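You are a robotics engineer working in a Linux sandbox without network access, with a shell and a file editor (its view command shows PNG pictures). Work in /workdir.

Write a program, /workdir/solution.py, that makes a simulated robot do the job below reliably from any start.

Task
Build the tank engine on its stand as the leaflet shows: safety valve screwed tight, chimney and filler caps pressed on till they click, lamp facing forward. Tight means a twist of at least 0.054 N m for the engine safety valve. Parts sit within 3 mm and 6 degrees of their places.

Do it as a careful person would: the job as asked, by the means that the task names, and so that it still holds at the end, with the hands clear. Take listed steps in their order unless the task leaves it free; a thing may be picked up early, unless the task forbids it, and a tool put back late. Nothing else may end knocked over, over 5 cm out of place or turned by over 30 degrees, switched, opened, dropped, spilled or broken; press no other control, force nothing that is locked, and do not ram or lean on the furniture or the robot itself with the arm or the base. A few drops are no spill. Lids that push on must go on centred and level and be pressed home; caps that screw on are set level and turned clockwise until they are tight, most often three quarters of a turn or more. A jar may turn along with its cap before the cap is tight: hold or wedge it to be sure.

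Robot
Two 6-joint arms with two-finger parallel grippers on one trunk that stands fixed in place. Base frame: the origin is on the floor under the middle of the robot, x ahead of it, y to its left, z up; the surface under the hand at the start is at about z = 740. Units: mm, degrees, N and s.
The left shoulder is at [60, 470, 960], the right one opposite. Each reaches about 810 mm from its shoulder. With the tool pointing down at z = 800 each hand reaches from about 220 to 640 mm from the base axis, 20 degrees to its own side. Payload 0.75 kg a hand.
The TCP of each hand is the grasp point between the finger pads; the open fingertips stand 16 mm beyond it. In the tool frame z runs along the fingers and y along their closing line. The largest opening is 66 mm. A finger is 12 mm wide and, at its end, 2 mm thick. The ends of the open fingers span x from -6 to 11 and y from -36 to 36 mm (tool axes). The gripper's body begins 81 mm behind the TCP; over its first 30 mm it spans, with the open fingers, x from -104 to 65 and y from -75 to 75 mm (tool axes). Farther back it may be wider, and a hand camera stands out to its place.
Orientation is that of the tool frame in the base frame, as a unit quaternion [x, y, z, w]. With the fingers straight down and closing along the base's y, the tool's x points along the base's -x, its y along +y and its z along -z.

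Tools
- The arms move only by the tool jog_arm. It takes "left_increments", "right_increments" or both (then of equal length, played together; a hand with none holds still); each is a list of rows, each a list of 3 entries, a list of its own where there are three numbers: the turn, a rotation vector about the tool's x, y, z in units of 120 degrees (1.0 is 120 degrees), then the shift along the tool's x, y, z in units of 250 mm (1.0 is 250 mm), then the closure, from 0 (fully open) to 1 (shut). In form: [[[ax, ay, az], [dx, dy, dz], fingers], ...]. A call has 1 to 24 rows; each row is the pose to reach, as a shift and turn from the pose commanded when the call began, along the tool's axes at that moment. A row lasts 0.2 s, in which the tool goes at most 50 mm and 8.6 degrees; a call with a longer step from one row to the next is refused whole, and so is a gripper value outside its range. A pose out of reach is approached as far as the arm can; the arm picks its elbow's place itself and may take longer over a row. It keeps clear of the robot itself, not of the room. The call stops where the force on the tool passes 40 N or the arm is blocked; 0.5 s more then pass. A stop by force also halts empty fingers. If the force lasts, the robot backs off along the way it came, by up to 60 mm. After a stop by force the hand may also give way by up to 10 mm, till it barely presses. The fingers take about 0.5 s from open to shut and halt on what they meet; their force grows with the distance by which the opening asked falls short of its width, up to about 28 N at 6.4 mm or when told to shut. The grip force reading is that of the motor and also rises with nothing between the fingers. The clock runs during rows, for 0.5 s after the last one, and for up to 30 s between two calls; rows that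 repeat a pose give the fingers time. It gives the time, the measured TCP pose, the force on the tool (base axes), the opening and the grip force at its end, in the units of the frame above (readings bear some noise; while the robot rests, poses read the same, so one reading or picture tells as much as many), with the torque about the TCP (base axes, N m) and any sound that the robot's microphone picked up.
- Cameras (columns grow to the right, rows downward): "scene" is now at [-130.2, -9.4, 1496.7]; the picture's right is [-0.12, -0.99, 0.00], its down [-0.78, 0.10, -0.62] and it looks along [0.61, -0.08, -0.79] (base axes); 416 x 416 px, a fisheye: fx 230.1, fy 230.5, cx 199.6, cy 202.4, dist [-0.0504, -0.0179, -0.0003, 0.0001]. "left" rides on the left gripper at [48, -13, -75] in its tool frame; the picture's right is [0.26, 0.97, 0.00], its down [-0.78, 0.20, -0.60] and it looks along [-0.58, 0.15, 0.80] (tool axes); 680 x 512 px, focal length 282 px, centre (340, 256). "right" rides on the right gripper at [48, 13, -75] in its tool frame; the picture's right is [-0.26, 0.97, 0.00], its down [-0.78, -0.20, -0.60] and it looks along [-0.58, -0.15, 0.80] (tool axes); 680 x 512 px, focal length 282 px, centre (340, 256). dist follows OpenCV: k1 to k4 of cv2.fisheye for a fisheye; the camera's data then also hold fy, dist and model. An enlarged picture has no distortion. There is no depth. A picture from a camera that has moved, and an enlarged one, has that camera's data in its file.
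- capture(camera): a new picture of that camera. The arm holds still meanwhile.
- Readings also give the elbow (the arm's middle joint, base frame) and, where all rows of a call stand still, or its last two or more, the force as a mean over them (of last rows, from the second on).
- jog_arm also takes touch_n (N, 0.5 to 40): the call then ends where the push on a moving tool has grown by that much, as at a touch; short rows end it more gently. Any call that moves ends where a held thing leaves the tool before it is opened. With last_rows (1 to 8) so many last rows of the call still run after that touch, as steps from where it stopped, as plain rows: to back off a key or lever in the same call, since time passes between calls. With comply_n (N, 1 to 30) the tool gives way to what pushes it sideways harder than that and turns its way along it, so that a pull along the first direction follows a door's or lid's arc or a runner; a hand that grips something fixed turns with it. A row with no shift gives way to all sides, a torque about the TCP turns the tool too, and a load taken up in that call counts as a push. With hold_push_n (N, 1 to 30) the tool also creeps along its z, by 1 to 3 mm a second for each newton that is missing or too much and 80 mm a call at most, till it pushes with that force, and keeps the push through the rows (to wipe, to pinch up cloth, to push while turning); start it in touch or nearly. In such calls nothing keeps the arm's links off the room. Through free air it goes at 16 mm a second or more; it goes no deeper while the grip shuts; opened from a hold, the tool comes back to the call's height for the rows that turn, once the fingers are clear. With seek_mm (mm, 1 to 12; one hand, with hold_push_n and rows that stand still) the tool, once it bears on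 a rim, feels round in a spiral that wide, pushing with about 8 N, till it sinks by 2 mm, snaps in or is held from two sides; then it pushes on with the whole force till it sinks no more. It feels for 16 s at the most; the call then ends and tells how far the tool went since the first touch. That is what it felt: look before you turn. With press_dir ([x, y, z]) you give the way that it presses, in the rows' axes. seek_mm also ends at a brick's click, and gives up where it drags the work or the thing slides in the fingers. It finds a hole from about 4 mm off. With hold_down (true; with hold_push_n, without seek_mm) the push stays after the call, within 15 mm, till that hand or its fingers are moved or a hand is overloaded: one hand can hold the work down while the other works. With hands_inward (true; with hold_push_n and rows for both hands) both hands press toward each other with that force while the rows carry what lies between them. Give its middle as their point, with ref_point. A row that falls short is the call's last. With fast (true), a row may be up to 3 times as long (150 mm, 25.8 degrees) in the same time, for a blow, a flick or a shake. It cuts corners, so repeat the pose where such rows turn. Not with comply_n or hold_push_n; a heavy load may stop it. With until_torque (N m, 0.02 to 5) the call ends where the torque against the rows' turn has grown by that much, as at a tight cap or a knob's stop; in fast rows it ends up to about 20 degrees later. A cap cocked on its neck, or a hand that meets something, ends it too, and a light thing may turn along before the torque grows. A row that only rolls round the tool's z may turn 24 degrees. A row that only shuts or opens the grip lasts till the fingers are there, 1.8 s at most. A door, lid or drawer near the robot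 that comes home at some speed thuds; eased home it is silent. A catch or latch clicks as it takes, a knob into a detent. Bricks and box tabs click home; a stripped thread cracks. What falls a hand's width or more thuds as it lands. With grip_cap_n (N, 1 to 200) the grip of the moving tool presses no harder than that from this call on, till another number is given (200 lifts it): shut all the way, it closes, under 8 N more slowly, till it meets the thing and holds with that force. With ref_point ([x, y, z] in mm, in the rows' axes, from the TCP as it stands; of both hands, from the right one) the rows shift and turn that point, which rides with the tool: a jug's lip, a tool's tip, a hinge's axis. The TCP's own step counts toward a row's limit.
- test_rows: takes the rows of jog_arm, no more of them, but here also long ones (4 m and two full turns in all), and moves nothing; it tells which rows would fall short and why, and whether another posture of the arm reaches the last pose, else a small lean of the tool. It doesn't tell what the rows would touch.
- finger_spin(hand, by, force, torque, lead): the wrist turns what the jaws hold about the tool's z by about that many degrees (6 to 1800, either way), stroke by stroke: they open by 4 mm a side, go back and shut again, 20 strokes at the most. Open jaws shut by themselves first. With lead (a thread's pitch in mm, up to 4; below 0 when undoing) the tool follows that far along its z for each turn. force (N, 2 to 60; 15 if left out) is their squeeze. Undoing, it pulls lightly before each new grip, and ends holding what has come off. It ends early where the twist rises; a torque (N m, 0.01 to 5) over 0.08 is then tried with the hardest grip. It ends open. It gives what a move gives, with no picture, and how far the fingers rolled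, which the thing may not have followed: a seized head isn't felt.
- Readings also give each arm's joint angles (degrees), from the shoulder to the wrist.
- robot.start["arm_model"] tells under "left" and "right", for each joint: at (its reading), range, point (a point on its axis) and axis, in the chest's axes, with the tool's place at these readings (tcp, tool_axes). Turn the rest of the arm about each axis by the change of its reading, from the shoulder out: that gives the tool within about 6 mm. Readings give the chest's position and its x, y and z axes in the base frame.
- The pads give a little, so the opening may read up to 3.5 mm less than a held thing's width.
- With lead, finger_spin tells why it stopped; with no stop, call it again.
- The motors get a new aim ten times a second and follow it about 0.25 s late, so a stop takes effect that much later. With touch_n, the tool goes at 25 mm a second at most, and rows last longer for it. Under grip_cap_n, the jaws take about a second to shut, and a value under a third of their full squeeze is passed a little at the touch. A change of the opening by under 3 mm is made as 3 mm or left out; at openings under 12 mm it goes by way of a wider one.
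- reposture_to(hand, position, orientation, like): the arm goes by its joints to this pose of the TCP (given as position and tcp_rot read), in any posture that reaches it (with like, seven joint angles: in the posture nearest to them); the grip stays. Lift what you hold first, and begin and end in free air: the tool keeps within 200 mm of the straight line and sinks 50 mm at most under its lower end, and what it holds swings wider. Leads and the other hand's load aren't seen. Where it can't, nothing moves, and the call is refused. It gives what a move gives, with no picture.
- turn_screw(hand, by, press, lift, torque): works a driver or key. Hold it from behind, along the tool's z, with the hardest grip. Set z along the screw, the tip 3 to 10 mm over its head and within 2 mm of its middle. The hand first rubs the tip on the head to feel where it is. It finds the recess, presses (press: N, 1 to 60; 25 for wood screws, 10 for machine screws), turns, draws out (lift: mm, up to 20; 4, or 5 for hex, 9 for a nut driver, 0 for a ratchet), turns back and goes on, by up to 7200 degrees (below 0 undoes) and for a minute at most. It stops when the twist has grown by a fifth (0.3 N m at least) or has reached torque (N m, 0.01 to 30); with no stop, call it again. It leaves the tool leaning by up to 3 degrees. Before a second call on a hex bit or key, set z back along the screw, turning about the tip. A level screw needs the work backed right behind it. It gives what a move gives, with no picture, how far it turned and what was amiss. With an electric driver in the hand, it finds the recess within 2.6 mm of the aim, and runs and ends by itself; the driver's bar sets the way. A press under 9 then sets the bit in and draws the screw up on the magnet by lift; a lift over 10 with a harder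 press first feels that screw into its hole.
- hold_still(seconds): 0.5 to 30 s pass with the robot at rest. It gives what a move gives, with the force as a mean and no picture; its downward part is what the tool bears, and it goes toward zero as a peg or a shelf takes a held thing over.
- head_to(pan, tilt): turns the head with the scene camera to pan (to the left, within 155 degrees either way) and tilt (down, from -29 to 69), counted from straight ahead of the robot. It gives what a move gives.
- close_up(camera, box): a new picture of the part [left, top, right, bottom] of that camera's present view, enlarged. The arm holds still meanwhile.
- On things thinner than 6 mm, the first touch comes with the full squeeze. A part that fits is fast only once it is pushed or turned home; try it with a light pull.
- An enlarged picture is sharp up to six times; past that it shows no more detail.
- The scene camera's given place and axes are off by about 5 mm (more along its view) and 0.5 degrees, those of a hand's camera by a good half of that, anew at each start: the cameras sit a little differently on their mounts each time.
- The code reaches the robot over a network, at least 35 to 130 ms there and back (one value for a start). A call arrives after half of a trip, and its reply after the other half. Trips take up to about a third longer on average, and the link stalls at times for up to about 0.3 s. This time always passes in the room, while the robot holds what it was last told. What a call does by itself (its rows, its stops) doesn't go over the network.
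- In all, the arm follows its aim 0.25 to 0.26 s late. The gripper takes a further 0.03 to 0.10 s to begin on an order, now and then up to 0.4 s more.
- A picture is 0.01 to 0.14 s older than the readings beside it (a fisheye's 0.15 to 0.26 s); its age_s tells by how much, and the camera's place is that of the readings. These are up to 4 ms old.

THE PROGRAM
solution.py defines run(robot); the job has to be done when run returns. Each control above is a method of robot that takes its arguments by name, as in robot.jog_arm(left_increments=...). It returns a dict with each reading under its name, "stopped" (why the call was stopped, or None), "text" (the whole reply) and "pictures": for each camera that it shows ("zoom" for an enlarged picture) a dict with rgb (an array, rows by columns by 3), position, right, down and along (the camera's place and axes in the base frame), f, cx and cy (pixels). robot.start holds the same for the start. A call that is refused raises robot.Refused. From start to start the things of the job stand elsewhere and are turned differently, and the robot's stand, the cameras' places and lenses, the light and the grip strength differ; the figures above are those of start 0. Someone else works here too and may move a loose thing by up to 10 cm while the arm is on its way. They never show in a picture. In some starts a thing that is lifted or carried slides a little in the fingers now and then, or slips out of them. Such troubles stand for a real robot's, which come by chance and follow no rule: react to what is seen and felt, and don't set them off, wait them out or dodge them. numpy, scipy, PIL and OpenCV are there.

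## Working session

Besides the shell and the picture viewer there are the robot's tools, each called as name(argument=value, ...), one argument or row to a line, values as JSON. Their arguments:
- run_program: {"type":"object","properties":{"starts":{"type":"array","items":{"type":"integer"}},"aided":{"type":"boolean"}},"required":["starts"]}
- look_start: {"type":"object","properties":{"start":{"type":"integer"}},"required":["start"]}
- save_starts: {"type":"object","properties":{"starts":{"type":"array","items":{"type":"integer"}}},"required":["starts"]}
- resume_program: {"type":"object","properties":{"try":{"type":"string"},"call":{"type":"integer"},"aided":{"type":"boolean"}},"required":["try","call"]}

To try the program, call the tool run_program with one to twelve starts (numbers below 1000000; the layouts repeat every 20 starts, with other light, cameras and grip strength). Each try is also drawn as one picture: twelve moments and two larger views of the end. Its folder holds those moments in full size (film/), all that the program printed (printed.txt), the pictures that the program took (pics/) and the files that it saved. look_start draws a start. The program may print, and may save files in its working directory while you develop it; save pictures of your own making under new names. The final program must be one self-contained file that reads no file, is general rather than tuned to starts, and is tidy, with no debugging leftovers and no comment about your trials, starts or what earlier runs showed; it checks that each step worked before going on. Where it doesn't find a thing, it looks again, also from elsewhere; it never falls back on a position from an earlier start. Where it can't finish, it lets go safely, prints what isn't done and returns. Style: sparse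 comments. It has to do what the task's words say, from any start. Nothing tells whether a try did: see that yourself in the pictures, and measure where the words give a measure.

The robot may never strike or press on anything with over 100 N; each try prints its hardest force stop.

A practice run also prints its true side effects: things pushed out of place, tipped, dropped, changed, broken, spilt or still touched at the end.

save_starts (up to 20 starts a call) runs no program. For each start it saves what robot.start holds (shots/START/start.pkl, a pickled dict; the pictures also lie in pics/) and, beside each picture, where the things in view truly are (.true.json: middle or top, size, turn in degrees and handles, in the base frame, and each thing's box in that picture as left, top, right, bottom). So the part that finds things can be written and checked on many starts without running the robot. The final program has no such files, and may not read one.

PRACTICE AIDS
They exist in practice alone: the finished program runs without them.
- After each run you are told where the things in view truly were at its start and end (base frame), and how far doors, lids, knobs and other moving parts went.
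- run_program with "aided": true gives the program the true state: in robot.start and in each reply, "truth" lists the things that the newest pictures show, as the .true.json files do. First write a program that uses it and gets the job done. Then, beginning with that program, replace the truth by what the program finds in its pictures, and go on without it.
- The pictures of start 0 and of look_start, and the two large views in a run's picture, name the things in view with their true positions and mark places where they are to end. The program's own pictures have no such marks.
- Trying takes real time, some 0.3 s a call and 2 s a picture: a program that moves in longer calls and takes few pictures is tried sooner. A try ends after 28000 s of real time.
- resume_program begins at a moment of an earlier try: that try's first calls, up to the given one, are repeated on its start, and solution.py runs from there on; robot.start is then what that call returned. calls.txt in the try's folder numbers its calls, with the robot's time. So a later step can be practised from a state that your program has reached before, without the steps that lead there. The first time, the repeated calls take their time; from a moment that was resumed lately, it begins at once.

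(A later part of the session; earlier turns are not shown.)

```bash
cd /workdir && ls -la . src dev && cat src/a_base.py src/b_shape.py
```

```text
.:
total 44
drwxr-xr-x  9 agent agent 4096 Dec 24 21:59 .
drwxr-xr-x 22 root  root  4096 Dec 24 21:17 ..
drwxr-xr-x  4 agent agent 4096 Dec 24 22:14 dev
drwxr-xr-x  2 agent agent 4096 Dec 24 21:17 pics
drwxr-xr-x 31 agent agent 4096 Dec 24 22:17 runs
drwxr-xr-x 22 agent agent 4096 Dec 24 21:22 shots
-rw-r--r--  1 agent agent 1461 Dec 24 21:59 solution.py
drwxr-xr-x  3 agent agent 4096 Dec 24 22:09 src
drwxr-xr-x  3 agent agent 4096 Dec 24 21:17 start0
drwxr-xr-x  2 agent agent 4096 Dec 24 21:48 v

dev:
total 84
drwxr-xr-x 4 agent agent  4096 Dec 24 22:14 .
drwxr-xr-x 9 agent agent  4096 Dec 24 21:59 ..
drwxr-xr-x 2 agent agent  4096 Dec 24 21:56 __pycache__
-rw-r--r-- 1 agent agent  3202 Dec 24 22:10 b8.py
-rw-r--r-- 1 agent agent  3458 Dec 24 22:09 bundle.py
-rw-r--r-- 1 agent agent  3238 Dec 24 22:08 dv.py
-rw-r--r-- 1 agent agent  4127 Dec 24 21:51 exp.py
-rw-r--r-- 1 agent agent  1103 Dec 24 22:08 init8.py
-rw-r--r-- 1 agent agent  1021 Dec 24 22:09 init8b.py
-rw-r--r-- 1 agent agent  1996 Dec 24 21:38 kin0.py
drwxr-xr-x 2 agent agent  4096 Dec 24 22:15 reg
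-rw-r--r-- 1 agent agent  2842 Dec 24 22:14 reg.py
-rw-r--r-- 1 agent agent   439 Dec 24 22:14 setnum.py
-rw-r--r-- 1 agent agent  3956 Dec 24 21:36 sfm.py
-rw-r--r-- 1 agent agent   917 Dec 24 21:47 sheet.py
-rw-r--r-- 1 agent agent 14457 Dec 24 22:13 state8.pkl
-rw-r--r-- 1 agent agent  1380 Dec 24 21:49 view0.py

src:
total 52
drwxr-xr-x 3 agent agent 4096 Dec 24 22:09 .
drwxr-xr-x 9 agent agent 4096 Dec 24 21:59 ..
drwxr-xr-x 2 agent agent 4096 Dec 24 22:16 __pycache__
-rw-r--r-- 1 agent agent 4477 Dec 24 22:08 a_base.py
-rw-r--r-- 1 agent agent 7481 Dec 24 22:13 b_shape.py
-rw-r--r-- 1 agent agent 8753 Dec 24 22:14 c_models.py
-rw-r--r-- 1 agent agent 9358 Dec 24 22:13 d_vision.py
"""Builds the model tank engine on its stand, in the order of its leaflet."""
import cv2
import numpy as np
from scipy.linalg import block_diag
from scipy.spatial import ConvexHull
from scipy.spatial.transform import Rotation

HANDS = ("left", "right")
UP = np.array([0.0, 0.0, 1.0])


# ---------------------------------------------------------------- frames

def rot(vector):
    """Rotation matrix (or a stack of them) of a rotation vector in degrees."""
    vector = np.array(vector, float)
    return Rotation.from_rotvec(vector.reshape(-1, 3), degrees=True).as_matrix().reshape(vector.shape + (3,))


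def rotvec(matrix):
    return Rotation.from_matrix(matrix).as_rotvec(degrees=True)


def about(axis, angle):
    return rot(np.multiply.outer(angle, np.eye(3)["xyz".index(axis)]))


def frame(R=np.eye(3), p=(0, 0, 0)):
    R, p = np.asarray(R, float), np.asarray(p, float)
    T = np.zeros(np.broadcast_shapes(R.shape[:-2], p.shape[:-1]) + (4, 4))
    T[..., :3, :3], T[..., :3, 3], T[..., 3, 3] = R, p, 1
    return T


def shift(x, y=None, z=None):
    return frame(p=x if y is None else (x, y, z))


def inv(T):
    R = np.swapaxes(T[..., :3, :3], -1, -2)
    return frame(R, -(R @ T[..., :3, 3:])[..., 0])


def apply(T, points):
    return np.asarray(points, float) @ T[:3, :3].T + T[:3, 3]


def unit(v):
    return v / np.maximum(norm(v), 1e-12)[..., None]


def norm(v):
    return np.sqrt(np.sum(np.square(v), -1))


def angle(a, b):
    return np.degrees(np.arccos(np.clip(np.sum(unit(a) * unit(b), -1), -1, 1)))


def swing(a, b):
    """The smallest rotation that takes direction a to b."""
    axis = np.cross(a, b)
    if norm(axis) < 1e-9:
        axis = np.cross(a, np.eye(3)[np.argmin(np.abs(a))])
    return rot(unit(axis) * angle(a, b))


def turned(T, R, point):
    return frame(R, point - R @ point) @ T


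def heading(T):
    return np.degrees(np.arctan2(T[1, 0], T[0, 0]))


# ---------------------------------------------------------------- arm kinematics

SHOULDER = {"left": np.array([60, 470, 960.1]), "right": np.array([60, -470, 960.1])}
MIRROR = {"left": np.array([-1, 1, 1, -1, 1, -1]), "right": np.ones(6)}
ELBOW_OFFSET, LINK, WRIST = 59.5, 300.0, 199.7
UPPER_ARM = np.hypot(ELBOW_OFFSET, LINK)
BEND = np.degrees(np.arctan2(ELBOW_OFFSET, LINK))
Q_LOW = np.array([-120, -60, 38, -115, 14, -170])
Q_HIGH = np.array([120, 66, 160, 115, 121, 170])
DOWN = np.diag([-1.0, 1.0, -1.0])


def chain(hand, q):
    """Tool pose, joint axes and points on them."""
    q = np.asarray(q, float)
    R = np.broadcast_to(np.eye(3), q.shape[:-1] + (3, 3))
    p = np.broadcast_to(SHOULDER[hand], q.shape[:-1] + (3,))
    links = {1: (ELBOW_OFFSET, 0, LINK), 2: (0, 0, LINK), 5: (0, 0, WRIST)}
    axes, points = [], []
    for j, axis in enumerate("zyyzyz"):
        axes.append(R[..., "xyz".index(axis)])
        points.append(p)
        R = R @ about(axis, q[..., j])
        p = p + R @ np.array(links.get(j, (0, 0, 0)), float)
    return frame(R, p), np.stack(axes, -2), np.stack(points, -2)


def forward(hand, q):
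    return chain(hand, q)[0]


def jacobian(hand, q):
    """Shift (mm) and turn (degrees) of the tool for a degree of each joint."""
    T, axes, points = chain(hand, q)
    return np.vstack([np.radians(np.cross(axes, T[:3, 3] - points)).T, axes.T])


def joints_for(hand, T):
    """Joint angles for a tool pose, elbow up; out of reach the elbow is straight."""
    w = T[..., :3, 3] - WRIST * T[..., :3, 2] - SHOULDER[hand]
    q1 = np.degrees(np.arctan2(w[..., 1], w[..., 0]))
    bend = np.arccos(np.clip((np.sum(w * w, -1) - UPPER_ARM ** 2 - LINK ** 2) / (2 * UPPER_ARM * LINK), -1, 1))
    lean = np.arctan2(np.hypot(w[..., 0], w[..., 1]), w[..., 2])
    q2 = np.degrees(lean - np.arctan2(LINK * np.sin(bend), UPPER_ARM + LINK * np.cos(bend))) - BEND
    q3 = np.degrees(bend) + BEND
    M = np.swapaxes(about("z", q1) @ about("y", q2 + q3), -1, -2) @ T[..., :3, :3]
    q4 = np.arctan2(M[..., 1, 2], M[..., 0, 2])
    q5 = np.arccos(np.clip(M[..., 2, 2], -1, 1))
    q6 = np.arctan2(M[..., 2, 1], -M[..., 2, 0])
    return np.stack([q1, q2, q3, np.degrees(q4), np.degrees(q5), np.degrees(q6)], -1)


def joint_room(q):
    """Degrees to the nearest end of the comfortable joint range."""
    return np.minimum(q - Q_LOW, Q_HIGH - q).min(-1)


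def camera_mount(hand):
    side = 1 if hand == "right" else -1
    return frame(about("z", 15 * side) @ about("y", -36.65) @ about("z", 90), (48.2, 13.0 * side, -74.6 - 0.5 * side))
from a_base import *


# ---------------------------------------------------------------- shapes made of convex pieces

def box(x0, x1, y0, y1, z0, z1):
    return np.array([(x, y, z) for x in (x0, x1) for y in (y0, y1) for z in (z0, z1)], float)


def lathe(profile, at=(0, 0, 0), axis="z", sides=28):
    """Corners of a body of revolution; the profile lists (radius, place along the axis)."""
    a = 2 * np.pi * np.arange(sides) / sides
    grow = 1 + (np.pi / sides) ** 2 / 6 if sides > 8 else 1
    p = np.array([(grow * r * np.cos(t), grow * r * np.sin(t), h) for r, h in profile for t in (a if r else [0])])
    return np.roll(p, {"z": 0, "x": 1, "y": 2}[axis], 1) + at


def prism(outline, lo, hi, axis="y"):
    """Corners of an outline drawn out along an axis."""
    return np.array([np.insert(np.array(p, float), "xyz".index(axis), h) for p in outline for h in (lo, hi)])


class Shape:
    """A union of convex pieces, each given by its corners and its paint."""

    def __init__(self, pieces, bevel=0.0):
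        self.corners = np.vstack([corners for corners, _ in pieces])
        self.paints, self.bevel = np.array([paint for _, paint in pieces]), bevel
        self.planes, self.balls, self.triangles = [], [], []
        ends, sides, owner, first = [], [], [], 0
        for k, (corners, _) in enumerate(pieces):
            hull = ConvexHull(corners)
            normals = hull.equations[:, :3]
            self.planes.append(np.unique(hull.equations.round(5) + 0.0, axis=0))
            middle = (corners.min(0) + corners.max(0)) / 2
            self.balls.append(np.r_[middle, norm(corners - middle).max()])
            self.triangles.append((corners[hull.simplices], normals))
            for c in range(3):
                other = hull.neighbors[:, c]
                keep = (other > np.arange(len(other))) & (np.sum(normals * normals[other], 1) < 0.99999)
                ends.append(np.delete(hull.simplices[keep], c, 1) + first)
                sides.append(np.stack([normals[keep], normals[other[keep]]], 1))
                owner.append(np.full(keep.sum(), k))
            first += len(corners)
        self.balls = np.array(self.balls)
        faces = [len(planes) for planes in self.planes]
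        self.first_face = np.cumsum(faces) - faces
        self.face_paints, self.face_normals = np.repeat(self.paints, faces), np.vstack(self.planes)[:, :3]
        self.low, self.high = self.corners.min(0), self.corners.max(0)
        self.middle = (self.low + self.high) / 2
        self.radius = norm(self.corners - self.middle).max()
        ends, sides, owner = np.vstack(ends), np.vstack(sides), np.concatenate(owner)
        count = np.ceil(norm(self.corners[ends[:, 0]] - self.corners[ends[:, 1]]) / 12).astype(int)
        edge = np.repeat(np.arange(len(ends)), count)
        nth = np.arange(len(edge)) - np.repeat(np.cumsum(count) - count, count)
        self.ends, self.sides, self.owner = ends[edge], sides[edge], owner[edge]
        self.span = np.stack([nth, nth + 1], 1) / count[edge, None]
        self.sharp = np.sum(self.sides[:, 0] * self.sides[:, 1], 1) < 0.6
        a, b = self.corners[self.ends[:, 0]], self.corners[self.ends[:, 1]]
        self.segments = a[:, None] + (b - a)[:, None] * self.span[:, :, None]
        self.inset = -bevel * self.sides.sum(1) * (self.sharp & (norm(b - a) > 6))[:, None]
        self._skins = {}

    def depth(self, points, within=1e3):
        """Distance of points from the shape, below 0 inside; never too large."""
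        out = np.full(len(points), float(within))
        for planes, ball in zip(self.planes, self.balls):
            near = np.flatnonzero(np.sum((points - ball[:3]) ** 2, 1) < (ball[3] + within) ** 2)
            if len(near):
                out[near] = np.minimum(out[near], (planes[:, :3] @ points[near].T + planes[:, 3:]).max(0))
        return out

    def cast(self, eye, points):
        """How far along the rays from eye to points (1 at the point) the shape is met, and the face met."""
        rays = points - eye
        hit, face = np.full(len(points), np.inf), np.full(len(points), -1)
        to = self.balls[:, :3] - eye
        along = to @ unit(rays).T
        near = np.sum(to * to, 1)[:, None] - np.maximum(along, 0) ** 2 < self.balls[:, 3:] ** 2
        for k in np.flatnonzero(near.any(1)):
            i = np.flatnonzero(near[k])
            planes = self.planes[k]
            gap = planes[:, :3] @ eye + planes[:, 3]
            closing = -(planes[:, :3] / np.abs(gap + 1e-9)[:, None]) @ rays[i].T
            front = np.flatnonzero(gap > 0)
            if len(front):
                last = closing[front].argmin(0)
                rate = closing[front[last], np.arange(len(i))]
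                good = (rate > np.maximum(-closing[gap <= 0].min(0), 1 / hit[i]))
                hit[i[good]], face[i[good]] = 1 / rate[good], self.first_face[k] + front[last[good]]
        return hit, face

    def skin(self, count):
        """About so many even points of the outside, with their normals, pieces and the area of each."""
        if count not in self._skins:
            corners = np.vstack([t for t, _ in self.triangles])
            normals = np.vstack([n for _, n in self.triangles])
            piece = np.concatenate([np.full(len(n), k) for k, (_, n) in enumerate(self.triangles)])
            area = np.cumsum(norm(np.cross(corners[:, 1] - corners[:, 0], corners[:, 2] - corners[:, 0])) / 2)
            k = np.arange(count) + 0.5
            i = np.searchsorted(area, k / count * area[-1])
            u = (k[:, None] * [0.7548777, 0.5698403]) % 1
            u = np.where(u.sum(1, keepdims=True) > 1, 1 - u, u)
            p = corners[i, 0] + np.einsum("nk,nkj->nj", u, corners[i, 1:] - corners[i, :1])
            out = self.depth(p + 0.05 * normals[i], 1) > 0
            self._skins[count] = p[out], normals[i][out], piece[i][out], area[-1] / count
        return self._skins[count]


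class Body:
    """Anything with a pose: a part, a tool or a camera. It rides on its carrier, if it has one."""

    def __init__(self, kind, shape, local, carrier=None):
        self.kind, self.shape, self.local, self.carrier = kind, shape, local, carrier

    @property
    def T(self):
        return self.carrier.T @ self.local if self.carrier else self.local

    @T.setter
    def T(self, T):
        self.local = inv(self.carrier.T) @ T if self.carrier else T

    @property
    def middle(self):
        return apply(self.T, self.shape.middle) if self.shape else self.T[:3, 3]

    def at(self, T):
        return Body(self.kind, self.shape, T)

    def rides_on(self, other):
        return self is other or (self.carrier is not None and self.carrier.rides_on(other))


def first_hit(eye, points, bodies):
    """How far along the rays from eye to points a body is met, and its paint there."""
    hit, paint = np.full(len(points), np.inf), np.full(len(points), -1)
    rays = unit(points - eye)
    for body in bodies:
        to = body.middle - eye
        i = np.flatnonzero(to @ to - np.maximum(rays @ to, 0) ** 2 < body.shape.radius ** 2)
        if len(i):
            back = inv(body.T)
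            t, face = body.shape.cast(apply(back, eye), apply(back, points[i]))
            nearer = t < hit[i]
            hit[i[nearer]], paint[i[nearer]] = t[nearer], body.shape.face_paints[face[nearer]]
    return hit, paint


def in_sight(eye, points, bodies, slack=0.4):
    return first_hit(eye, points, bodies)[0] > 1 - slack / norm(points - eye)
```

```bash
cd /workdir && cat src/c_models.py src/d_vision.py
```

```text
from b_shape import *


# ---------------------------------------------------------------- the kit: x forward, y left, z up from a part's foot

WOOD, BOARD, SLATE, PAPER, YELLOW, GREEN, BLACK, RED, BLUE, BRASS, COPPER, STEEL, WHITE, CREAM, SPOKES = range(15)
SIDES = (1, -1)
FOOTPLATE_PINS = [(111.0, 0), (88.0, 0), (70.0, 0), (47.0, 0), (-42.0, 0), (91.0, 36.0), (75.0, 36.0), (-77.5, 0)] + [
    (x, s * y) for s in SIDES for x, y in ((33.0, 34.5), (-32.01, 34.5), (-77.5, 35.0), (-110.5, 18.0))]


def bench():
    pieces = [(box(-380.0, 380.0, -110.0, 200.0, -9.0, 0), BOARD), (box(-140.0, 140.0, -42.0, 42.0, 0, 8.0), SLATE),
              (lathe([(10.0, 0), (10.0, 8.8)], (90.0, -80.0, 0)), WOOD)]
    for s in SIDES:
        pieces += [(box(-112.0, 112.0, s * 23.0, s * 28.7, 8.0, 16.0), STEEL),
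                   (box(s * 110.01, s * 122.0, -15.0, 15.0, 8.0, 33.8), WOOD)]
        for x, way in ((45.0, 1), (45.0, -1), (-45.0, 1), (-45.0, -1)):
            wedge = [(x + way * 6.8, 16.0), (x + way * 21.01, 16.0), (x + way * 21.01, 24.0), (x + way * 17.8, 24.0)]
            pieces.append((prism(wedge, s * 22.8, s * 28.9), YELLOW))
    for x in (230.0, 315.0):
        for y in (119.0, 171.0):
            pieces.append((box(x - 21.0, x + 21.0, y - 3.0, y + 3.0, 0, 3.01), WOOD))
            for s in SIDES:
                wedge = [(x + s * 6.8, 3.01), (x + s * 21.0, 3.01), (x + s * 21.0, 11.1), (x + s * 17.8, 11.1)]
                pieces.append((prism(wedge, y - 3.0, y + 3.0), WOOD))
    return pieces


def wheelset():
    pieces = [(lathe([(3.5, -20.0), (3.5, 20.0)], axis="y", sides=12), STEEL)]
    for s in SIDES:
        pieces += [(lathe([(21.0, s * 20.0), (21.0, s * 21.3)], axis="y", sides=36), STEEL),
                   (lathe([(19.0, s * 21.3), (19.0, s * 28.4)], axis="y", sides=36), STEEL),
                   (lathe([(15.9, s * 28.4), (15.9, s * 28.4 + s / 5)], axis="y"), SPOKES)]
    return pieces


def chassis():
    pieces = [(box(36.01, 120.0, -46.0, 46.0, -2.8, 0), BLACK), (box(-120.0, -26.0, -46.0, 46.0, -2.8, 0), BLACK)]
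    for s in SIDES:
        y = s * 16.01, s * 19.0
        pieces += [(box(-26.0, 36.01, s * 16.0, s * 46.0, -2.8, 0), BLACK),
                   (box(s * 116.0, s * 120.0, -45.0, 45.0, -27.0, -2.8), RED),
                   (lathe([(3.9, s * 120.0), (3.9, s * 127.0)], (0, 0, -15.0), "x", 12), BLACK),
                   (lathe([(9.0, s * 127.0), (9.0, s * 128.5)], (0, 0, -15.0), "x", 20), STEEL),
                   (prism([(-41.5, -2.8), (41.5, -2.8), (41.5, -32), (39, -35.01), (-39, -35.01), (-41.5, -32)], *y), BLACK),
                   (lathe([(8.5, 72.2), (8.5, 99.7)], (0, s * 32.0, -17.0), "x", 16), GREEN)]
        pieces += [(prism([(e * 48.5, -2.8), (e * 116.0, -2.8), (e * 116.0, -18), (e * 72, -35.01), (e * 51, -35.01),
                           (e * 48.5, -32)], *y), BLACK) for e in SIDES]
    return pieces + [(lathe([(2.5, 0), (2.5, 5.3), (1.4, 7.1)], (x, y, 0), sides=12), STEEL) for x, y in FOOTPLATE_PINS]


def toolbox():
    return [(box(-15.0, 15.0, -7.5, 7.5, 0, 15.6), RED), (box(-15.5, 15.5, -8.0, 8.0, 15.6, 17.6), BLACK)]


def tank():
    badge = lathe([(1, -10.7), (1, 10.7)], axis="y", sides=20) * [9.7, 1, 6.0] + [0, 0, 14.8]
    return [(box(-52.5, 52.5, -10.5, 10.5, 0, 29.0), GREEN), (badge, RED),
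            (lathe([(3.85, 29.0), (3.85, 34.4), (3.1, 36.0)], (40.0, 0, 0), sides=16), BRASS)]


def lamp():
    return [(lathe([(7.0, 0), (7.0, 19.0)], sides=20), WHITE), (lathe([(7.0, 19.0), (4.0, 22.0)], sides=20), WHITE),
            (lathe([(4.0, 22.0), (4.0, 25.0)], sides=16), WHITE),
            (lathe([(4.9, 5), (4.9, 8.0), (2.5, 9.2)], (0, 0, 13.0), "x", 16), BRASS)]


def smokebox():
    return [(box(-17.5, 17.5, -18.0, 18.0, 0, 8.0), BLACK), (box(-17.5, 17.5, -16.0, 16.0, 8.0, 20), BLACK),
            (lathe([(24.0, -18.01), (24.0, 18.01)], (0, 0, 36.0), "x", 36), BLACK),
            (lathe([(19.7, 18.01), (19.7, 19.8), (8, 22.2)], (0, 0, 36.0), "x"), BLACK),
            (box(21, 23.2, -1.0, 1.0, 36.0, 45.0), STEEL),
            (lathe([(12.0, 55), (12.0, 61.0)], sides=24), BLACK),
            (lathe([(4.8, 61.0), (4.8, 69.2), (3.8, 71.0)], sides=16), COPPER)]


def boiler():
    pieces = [(lathe([(21.0, -57.0), (21.0, 57.0)], (0, 0, 36.0), "x", 36), GREEN),
              (box(36.01, 52.01, -15.0, 15.0, 0, 22), BLACK), (box(-56.9, -33.0, -15.0, 15.0, 0, 22), BLACK),
              (lathe([(11.0, 52), (11.0, 58.0)], (37.0, 0, 0), sides=24), GREEN),
              (lathe([(4.0, 58.0), (4.0, 65.2), (2.9, 67.0)], (37.0, 0, 0), sides=16), COPPER),
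              (lathe([(13.0, 51), (13.0, 58.0)], (3.0, 0, 0), sides=24), GREEN),
              (lathe([(6.5, 58.0), (6.5, 65.2), (5.4, 67.0)], (3.0, 0, 0), sides=16), COPPER),
              (lathe([(8.0, 55), (8.0, 65.5)], (-33.01, 0, 0), sides=20), COPPER)]
    return pieces + [(lathe([(21.3, x - 1.6), (21.3, x + 1.6)], (0, 0, 36.0), "x", 36), BRASS)
                     for x in (-54.5, -16.5, 19.5, 54.51)]


def valve():
    return [(lathe([(2.9, -6.8), (3.5, -6.0), (3.5, 0)], sides=16), BRASS),
            (lathe([(8.66, 0), (8.66, 5.0)], sides=6), BRASS),
            (lathe([(6.5, 5.0), (8.0, 7.0), (8.0, 21.0), (6.7, 22.2)], sides=24), BRASS),
            (lathe([(5.5, 22.2), (5.5, 23.8)], sides=16), STEEL)]


def sand_dome():
    return [(lathe([(10.95, 0), (10.95, 0.8), (10.4, 3.0)]), GREEN),
            (lathe([(10.4, 3.0), (10.4, 13.0), (9.65, 15.6), (7.4, 18.1), (4.0, 19.7)]), GREEN),
            (lathe([(4.0, 19.7), (4.0, 21.7), (0, 22.6)], sides=16), BRASS)]


def steam_dome():
    return [(lathe([(13.4, 0), (13.4, 0.5), (12.45, 3.0)]), BRASS),
            (lathe([(12.45, 3.0), (12.45, 17.0), (11.85, 21.0), (9.2, 24.2), (4.7, 26.3), (0, 27.0)]), BRASS)]


def bunker():
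    return [(box(-9.25, 9.25, -30.0, 30.0, 0, 36.0), GREEN), (box(-7, 7, -28, 28, 36.0, 39), BLACK)]


def gas_tank():
    return [(lathe([(12.0, 0), (12.75, 0.8), (12.75, 38.0), (8.5, 43.0)]), BLUE),
            (lathe([(2.8, 43.0), (2.8, 48.9)], sides=12), BLUE)]


def cab():
    pieces = []
    for s in SIDES:
        y = s * 41.5, s * 44.0
        pieces += [(box(s * 20.0, s * 22.5, -44.0, 44.0, 0, 84.0), GREEN), (box(-20.0, 20.0, *y, 0, 41.8), GREEN),
                   (box(-20.0, 20.0, *y, 76.0, 84.0), GREEN), (box(-20.0, 20.0, s * 28.0, s * 41.5, 0, 5.2), BLACK),
                   (box(-14.5, 14.5, s * 41.5, s * 45.0, 41.8, 42.8), BRASS)]
        for e in SIDES:
            pieces += [(box(e * 14.5, e * 20.0, *y, 41.8, 76.0), GREEN),
                       (lathe([(10.1, s * 19.6), (10.1, s * 22.9)], (0, e * 27.0, 66.0), "x", 20), BRASS)]
    return pieces


def roof():
    arch = [(y, 6.2 + 1.3 + 7.2 * (1 - (y / 48.0) ** 2)) for y in np.linspace(-48.0, 48.0, 11)]
    return [(prism(arch + [(-48.0, 6.2), (48.0, 6.2)], -26.5, 26.5, "x"), CREAM),
            (box(-8.9, 8.9, -8.9, 8.9, 14, 24.8), BLACK), (box(-18, 18, -40, 40, 0, 6.2), BLACK)]


def cap():
    return [(lathe([(7.5, 0), (7.5, 10.4), (6.5, 12.2)], sides=24), BRASS),
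            (lathe([(6.5, 12.2), (6.5, 12.2 + 1 / 8)], sides=24), BRASS)]


def chimney():
    return [(lathe([(12.0, 0), (12.0, 0.7), (7.75, 6.6)]), BLACK), (lathe([(7.75, 6.6), (7.75, 37.8)], sides=24), BLACK),
            (lathe([(7.75, 37.8), (10.8, 42.6), (10.8, 45.5)]), COPPER), (lathe([(8.95, 45.5), (8.95, 48.0)]), COPPER)]


def finger():
    """The finger on the tool's +y side, shut."""
    tip = [(-2.8, 0, 16.0), (7.7, 0, 16.0), (-2.8, 2.0, 16.0), (7.7, 2.0, 16.0)]
    waist = [(-11.5, 16.0, -26.0), (17.4, 16.0, -26.0)]
    root = [(-17.0, 0, -54.0), (22.0, 0, -46.0), (-17.0, 22.0, -54.0), (22.0, 21.0, -46.0)]
    return [(np.array(tip + waist + root), BLACK), (lathe([(6.7, 0), (6.7, 22.1)], (22.2, 0, -55.0), "y", 16), BLACK),
            (prism([(-17.0, -54.0), (22.0, -46.0), (23.0, -60), (23.0, -82), (-12.0, -82), (-12.0, -61)], 0, 22.1), BLACK)]


def palm():
    return [(box(-27, 37, -77, 77, -108, -78), BLACK), (box(35, 68, -26, 26, -100, -66), BLACK),
            (prism([(-25, -108), (-25, -135), (-68, -147), (-112, -126), (-102, -99)], -28, 28), BLACK),
            (box(-34, 34, -34, 34, -235, -108), BLACK)]


MODELS = {"wheelset": wheelset, "chassis": chassis, "toolbox": toolbox, "tank": tank, "lamp": lamp,
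          "smokebox": smokebox, "boiler": boiler, "valve": valve, "sand dome": sand_dome, "steam dome": steam_dome,
          "bunker": bunker, "gas tank": gas_tank, "cab": cab, "roof": roof, "cap": cap, "chimney": chimney,
          "bench": bench, "finger": finger, "palm": palm}
SHAPES = {kind: Shape(model(), 0 if kind == "finger" else 0.15) for kind, model in MODELS.items()}
SHAPES["other finger"] = Shape([(corners * [1, -1, 1], paint) for corners, paint in finger()])
from c_models import *


# ---------------------------------------------------------------- pictures

TONE_AXES = np.array([[0.3, 0.5, 0.2], [1.5, -1.5, 0], [0.75, 0.75, -1.5]], np.float32)


def tone(rgb):
    """Log brightness and two opponent colours."""
    return np.log(rgb + np.float32(16)) @ TONE_AXES.T


def paint_chance(tones, paint):
    return np.ones(tones.shape[:-1]) * 0.5


class View:
    """A pinhole picture, the camera that took it and what else stood in its way."""

    def __init__(self, rgb, f, centre, camera, screens=()):
        self.levels, self.f, self.centre = [rgb], f, np.array(centre, float)
        self.camera, self.screens = camera, list(screens)
        self.size = np.array(rgb.shape[1::-1])
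        self.balance = np.ones(3, np.float32)

    @property
    def eye(self):
        return self.camera.T[:3, 3]

    def project(self, points):
        T = self.camera.T
        c = (points - T[:3, 3]) @ T[:3, :3]
        return c[..., :2] / np.maximum(c[..., 2:], 1e-3) * self.f + self.centre

    def rays(self, uv):
        flat = (np.asarray(uv, float) - self.centre) / self.f
        return unit(np.insert(flat, 2, 1, -1) @ self.camera.T[:3, :3].T)

    def holds(self, uv, margin=2):
        return np.all((uv > margin) & (uv < self.size - margin), -1)

    def colours(self, uv, step=1.0):
        """Colours at a grid of pixels that lie about a step apart."""
        level = int(np.clip(np.log2(step * 1.2), 0, 4))
        while len(self.levels) <= level:
            self.levels.append(cv2.pyrDown(self.levels[-1]))
        at = ((uv - 0.5) / 2 ** level).astype(np.float32).reshape(len(uv), -1, 2)
        rgb = cv2.remap(self.levels[level], at, None, cv2.INTER_LINEAR, borderMode=cv2.BORDER_REPLICATE)
        return rgb.reshape(uv.shape[:-1] + (3,)) * self.balance


# ---------------------------------------------------------------- fitting bodies to the edges in pictures

class Outline:
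    """Even samples of the edges that a body shows to a camera."""

    def __init__(self, body, view, others, count):
        shape, T = body.shape, body.T
        eye = apply(inv(T), view.eye)
        start, run = shape.segments[:, 0], shape.segments[:, 1] - shape.segments[:, 0]
        facing = np.einsum("nkj,nj->nk", shape.sides, eye - start) > 0
        k = np.flatnonzero(np.where(shape.sharp, facing.any(1), facing[:, 0] != facing[:, 1]))
        k = k[view.holds(view.project(apply(T, start[k] + run[k] / 2)))]
        ray = start[k] - eye
        length = np.cumsum(norm(np.cross(run[k], ray)) / np.sum(ray * ray, 1))
        total = length[-1] if len(k) else 0
        count = min(count, int(total * view.f / 2))
        place = (np.arange(count) + 0.5) / max(count, 1) * total
        i = np.searchsorted(length, place)
        k, share = k[i], 1 - (length[i] - place) / np.diff(length, prepend=0)[i]
        points = start[k] + run[k] * share[:, None] + shape.inset[k]
        across = unit(np.cross(run[k], points - eye))
        across *= np.where(np.einsum("nkj,nj->n", shape.sides[k], across) < 0, -1, 1)[:, None]
        distance = norm(points - eye)
        both = points - shape.inset[k] + across * np.array([-0.1, 0.1])[:, None, None]
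        hit, face = (x.reshape(2, -1) for x in shape.cast(eye, both.reshape(-1, 3)))
        paints = np.where(face < 0, -1, shape.face_paints[face])
        behind = (hit[1] - 1) * distance
        flush = np.sum(shape.face_normals[face[0]] * shape.face_normals[face[1]], 1) > 0.75
        seam = flush & (paints[0] == paints[1]) & (behind < 1.5)
        keep = np.flatnonzero((behind > -1) & (face[0] >= 0) & ~seam)
        points = apply(T, points[keep])
        hit, paint = first_hit(view.eye, apply(T, both[1, keep]), others)
        beyond = (hit - 1) * distance[keep]
        outer = np.where(beyond < behind[keep], paint, paints[1, keep])
        clear = (beyond > -1) & view.holds(view.project(points), 3)
        keep = keep[clear]
        self.body, self.view, self.segment, self.share = body, view, k[keep], share[keep]
        self.points, self.across, self.distance = points[clear], across[keep] @ T[:3, :3].T, distance[keep]
        self.inner, self.outer = paints[0, keep], outer[clear]
        self.spacing = total / max(count, 1) * self.distance

    def search(self, reach):
        """Looks across each sample for the three likeliest edges: their offsets (mm) and weights."""
        view, n = self.view, len(self.points)
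        uv = view.project(self.points)
        sideways = view.project(self.points + 0.1 * self.across) * 10 - uv * 10
        tangent = unit(np.cross(self.across, self.points - view.eye))
        lengthways = view.project(self.points + 0.1 * tangent) * 10 - uv * 10
        self.pixel = 1 / norm(sideways)
        self.step = step = np.maximum(reach * self.distance / np.median(self.distance) / 10, 0.7 * self.pixel)
        grid = (uv[:, None, None] + np.arange(-14, 15)[:, None] * (sideways * step[:, None])[:, None, None]
                + np.array([-1.5, 0, 1.5])[:, None, None] * (lengthways * step[:, None])[:, None, None])
        rgb = view.colours(grid, np.median(step / self.pixel))
        mean = (rgb[:, 0] + rgb[:, 1] + rgb[:, 2]) / 3
        line = mean @ TONE_AXES.T
        slope = norm(line[:, 4:] + 2 * line[:, 3:-1] - 2 * line[:, 1:-3] - line[:, :-4]) / 3
        skew = norm((rgb[:, 2, 3:-3] - rgb[:, 0, 3:-3]) @ TONE_AXES.T) * 0.8
        before, here, after = slope[:, :-2], slope[:, 1:-1], slope[:, 2:]
        faint = 0.055 * (line[:, :-6, 0] + line[:, 6:, 0] + 40)
        weight = (here > before) * (here >= after) * here ** 2 / (here ** 2 + faint ** 2)
        weight *= (here ** 2 / (here ** 2 + skew ** 2 + 1e-9)) ** 2 * view.holds(grid[:, 1, 3:-3])
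        own = paint_chance(mean, self.inner[:, None])
        weight *= (0.2 + 0.8 * own[:, :-6]) * (1 - 0.7 * own[:, 6:] * (self.inner != self.outer)[:, None])
        best = np.arange(n)[:, None], np.argsort(-weight, 1)[:, :3]
        fine = (before - after)[best] / np.minimum(2 * (before - 2 * here + after)[best], -1e-9)
        self.offsets, self.weights = (best[1] - 11 + np.clip(fine, -1, 1)) * step[:, None], weight[best]
        self.noise = np.hypot(0.1, np.maximum(0.4 * self.pixel, 0.3 * step))
        return self

    def match(self, moved, blur):
        """The likely offset of each sample's edge, and the belief in it, once the samples have moved."""
        width = np.maximum(blur * self.step, 1.3 * self.noise)
        chance = self.weights * np.exp(-0.5 * ((self.offsets - moved[:, None]) / width[:, None]) ** 2)
        total = chance.sum(1)
        return np.sum(chance * self.offsets, 1) / (total + 1e-12), total / (total + 0.06)

    def lever(self, body):
        """How far the samples move across for a shift (mm) and a turn (degrees) of a body."""
        sign = self.body.rides_on(body) - self.view.camera.rides_on(body)
        return sign * np.hstack([self.across, np.radians(np.cross(self.points - body.middle, self.across))])


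def leeway(shift_mm, turn_deg, axes=np.eye(3)):
    """Covariance of a pose, from spreads along some axes."""
    basis = np.kron(np.eye(2), axes)
    return basis @ np.diag(np.r_[np.broadcast_to(shift_mm, 3), np.broadcast_to(turn_deg, 3)] ** 2.0) @ basis.T


def offset(body, T):
    """Shift of a body's middle, and its turn, from another pose of it."""
    return np.r_[body.middle - body.at(T).middle, rotvec(body.T[:3, :3] @ T[:3, :3].T)]


def nudge(body, change):
    body.T = shift(change[:3]) @ turned(body.T, rot(change[3:]), body.middle)


def outlines(views, seen, others, reach, count):
    found = []
    for view in views:
        for body in seen:
            screens = [b for b in (*seen, *others, *view.screens) if b is not body]
            line = Outline(body, view, screens, count)
            if len(line.points) > 5:
                found.append(line.search(reach))
    return found


def fit(views, seen, free, others=(), reaches=(4, 2, 1), count=260, homes=None):
    """Moves the free bodies, each within its leeway, till the edges of the seen ones lie on those in the views.

    Returns the covariance of each free body's pose."""
    bodies = list(free)
    homes = {body: body.local for body in bodies} | (homes or {})
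    prior = block_diag(*[np.linalg.inv(free[body]) for body in bodies])
    normal = prior
    for reach in reaches:
        lines = outlines(views, seen, others, reach, count)
        levers = [np.hstack([line.lever(body) for body in bodies]) for line in lines]
        away = np.concatenate([offset(b, b.carrier.T @ homes[b] if b.carrier else homes[b]) for b in bodies])
        change = np.zeros(len(prior))
        for blur in (5, 3.5, 2.5, 1.7, 1.2, 0.8, 0.8):
            normal, pull = prior.copy(), -prior @ away
            for line, lever in zip(lines, levers):
                offsets, belief = line.match(lever @ change, blur)
                weight = belief * np.minimum(line.spacing / 3, 1) / (line.noise ** 2 + (0.5 * blur * line.step) ** 2)
                normal += lever.T * weight @ lever
                pull += lever.T * weight @ offsets
            change = np.linalg.solve(normal, pull)
        for k, body in enumerate(bodies):
            nudge(body, change[6 * k:6 * k + 6])
    spread = np.linalg.inv(normal)
    return {body: spread[6 * k:6 * k + 6, 6 * k:6 * k + 6] for k, body in enumerate(bodies)}
```

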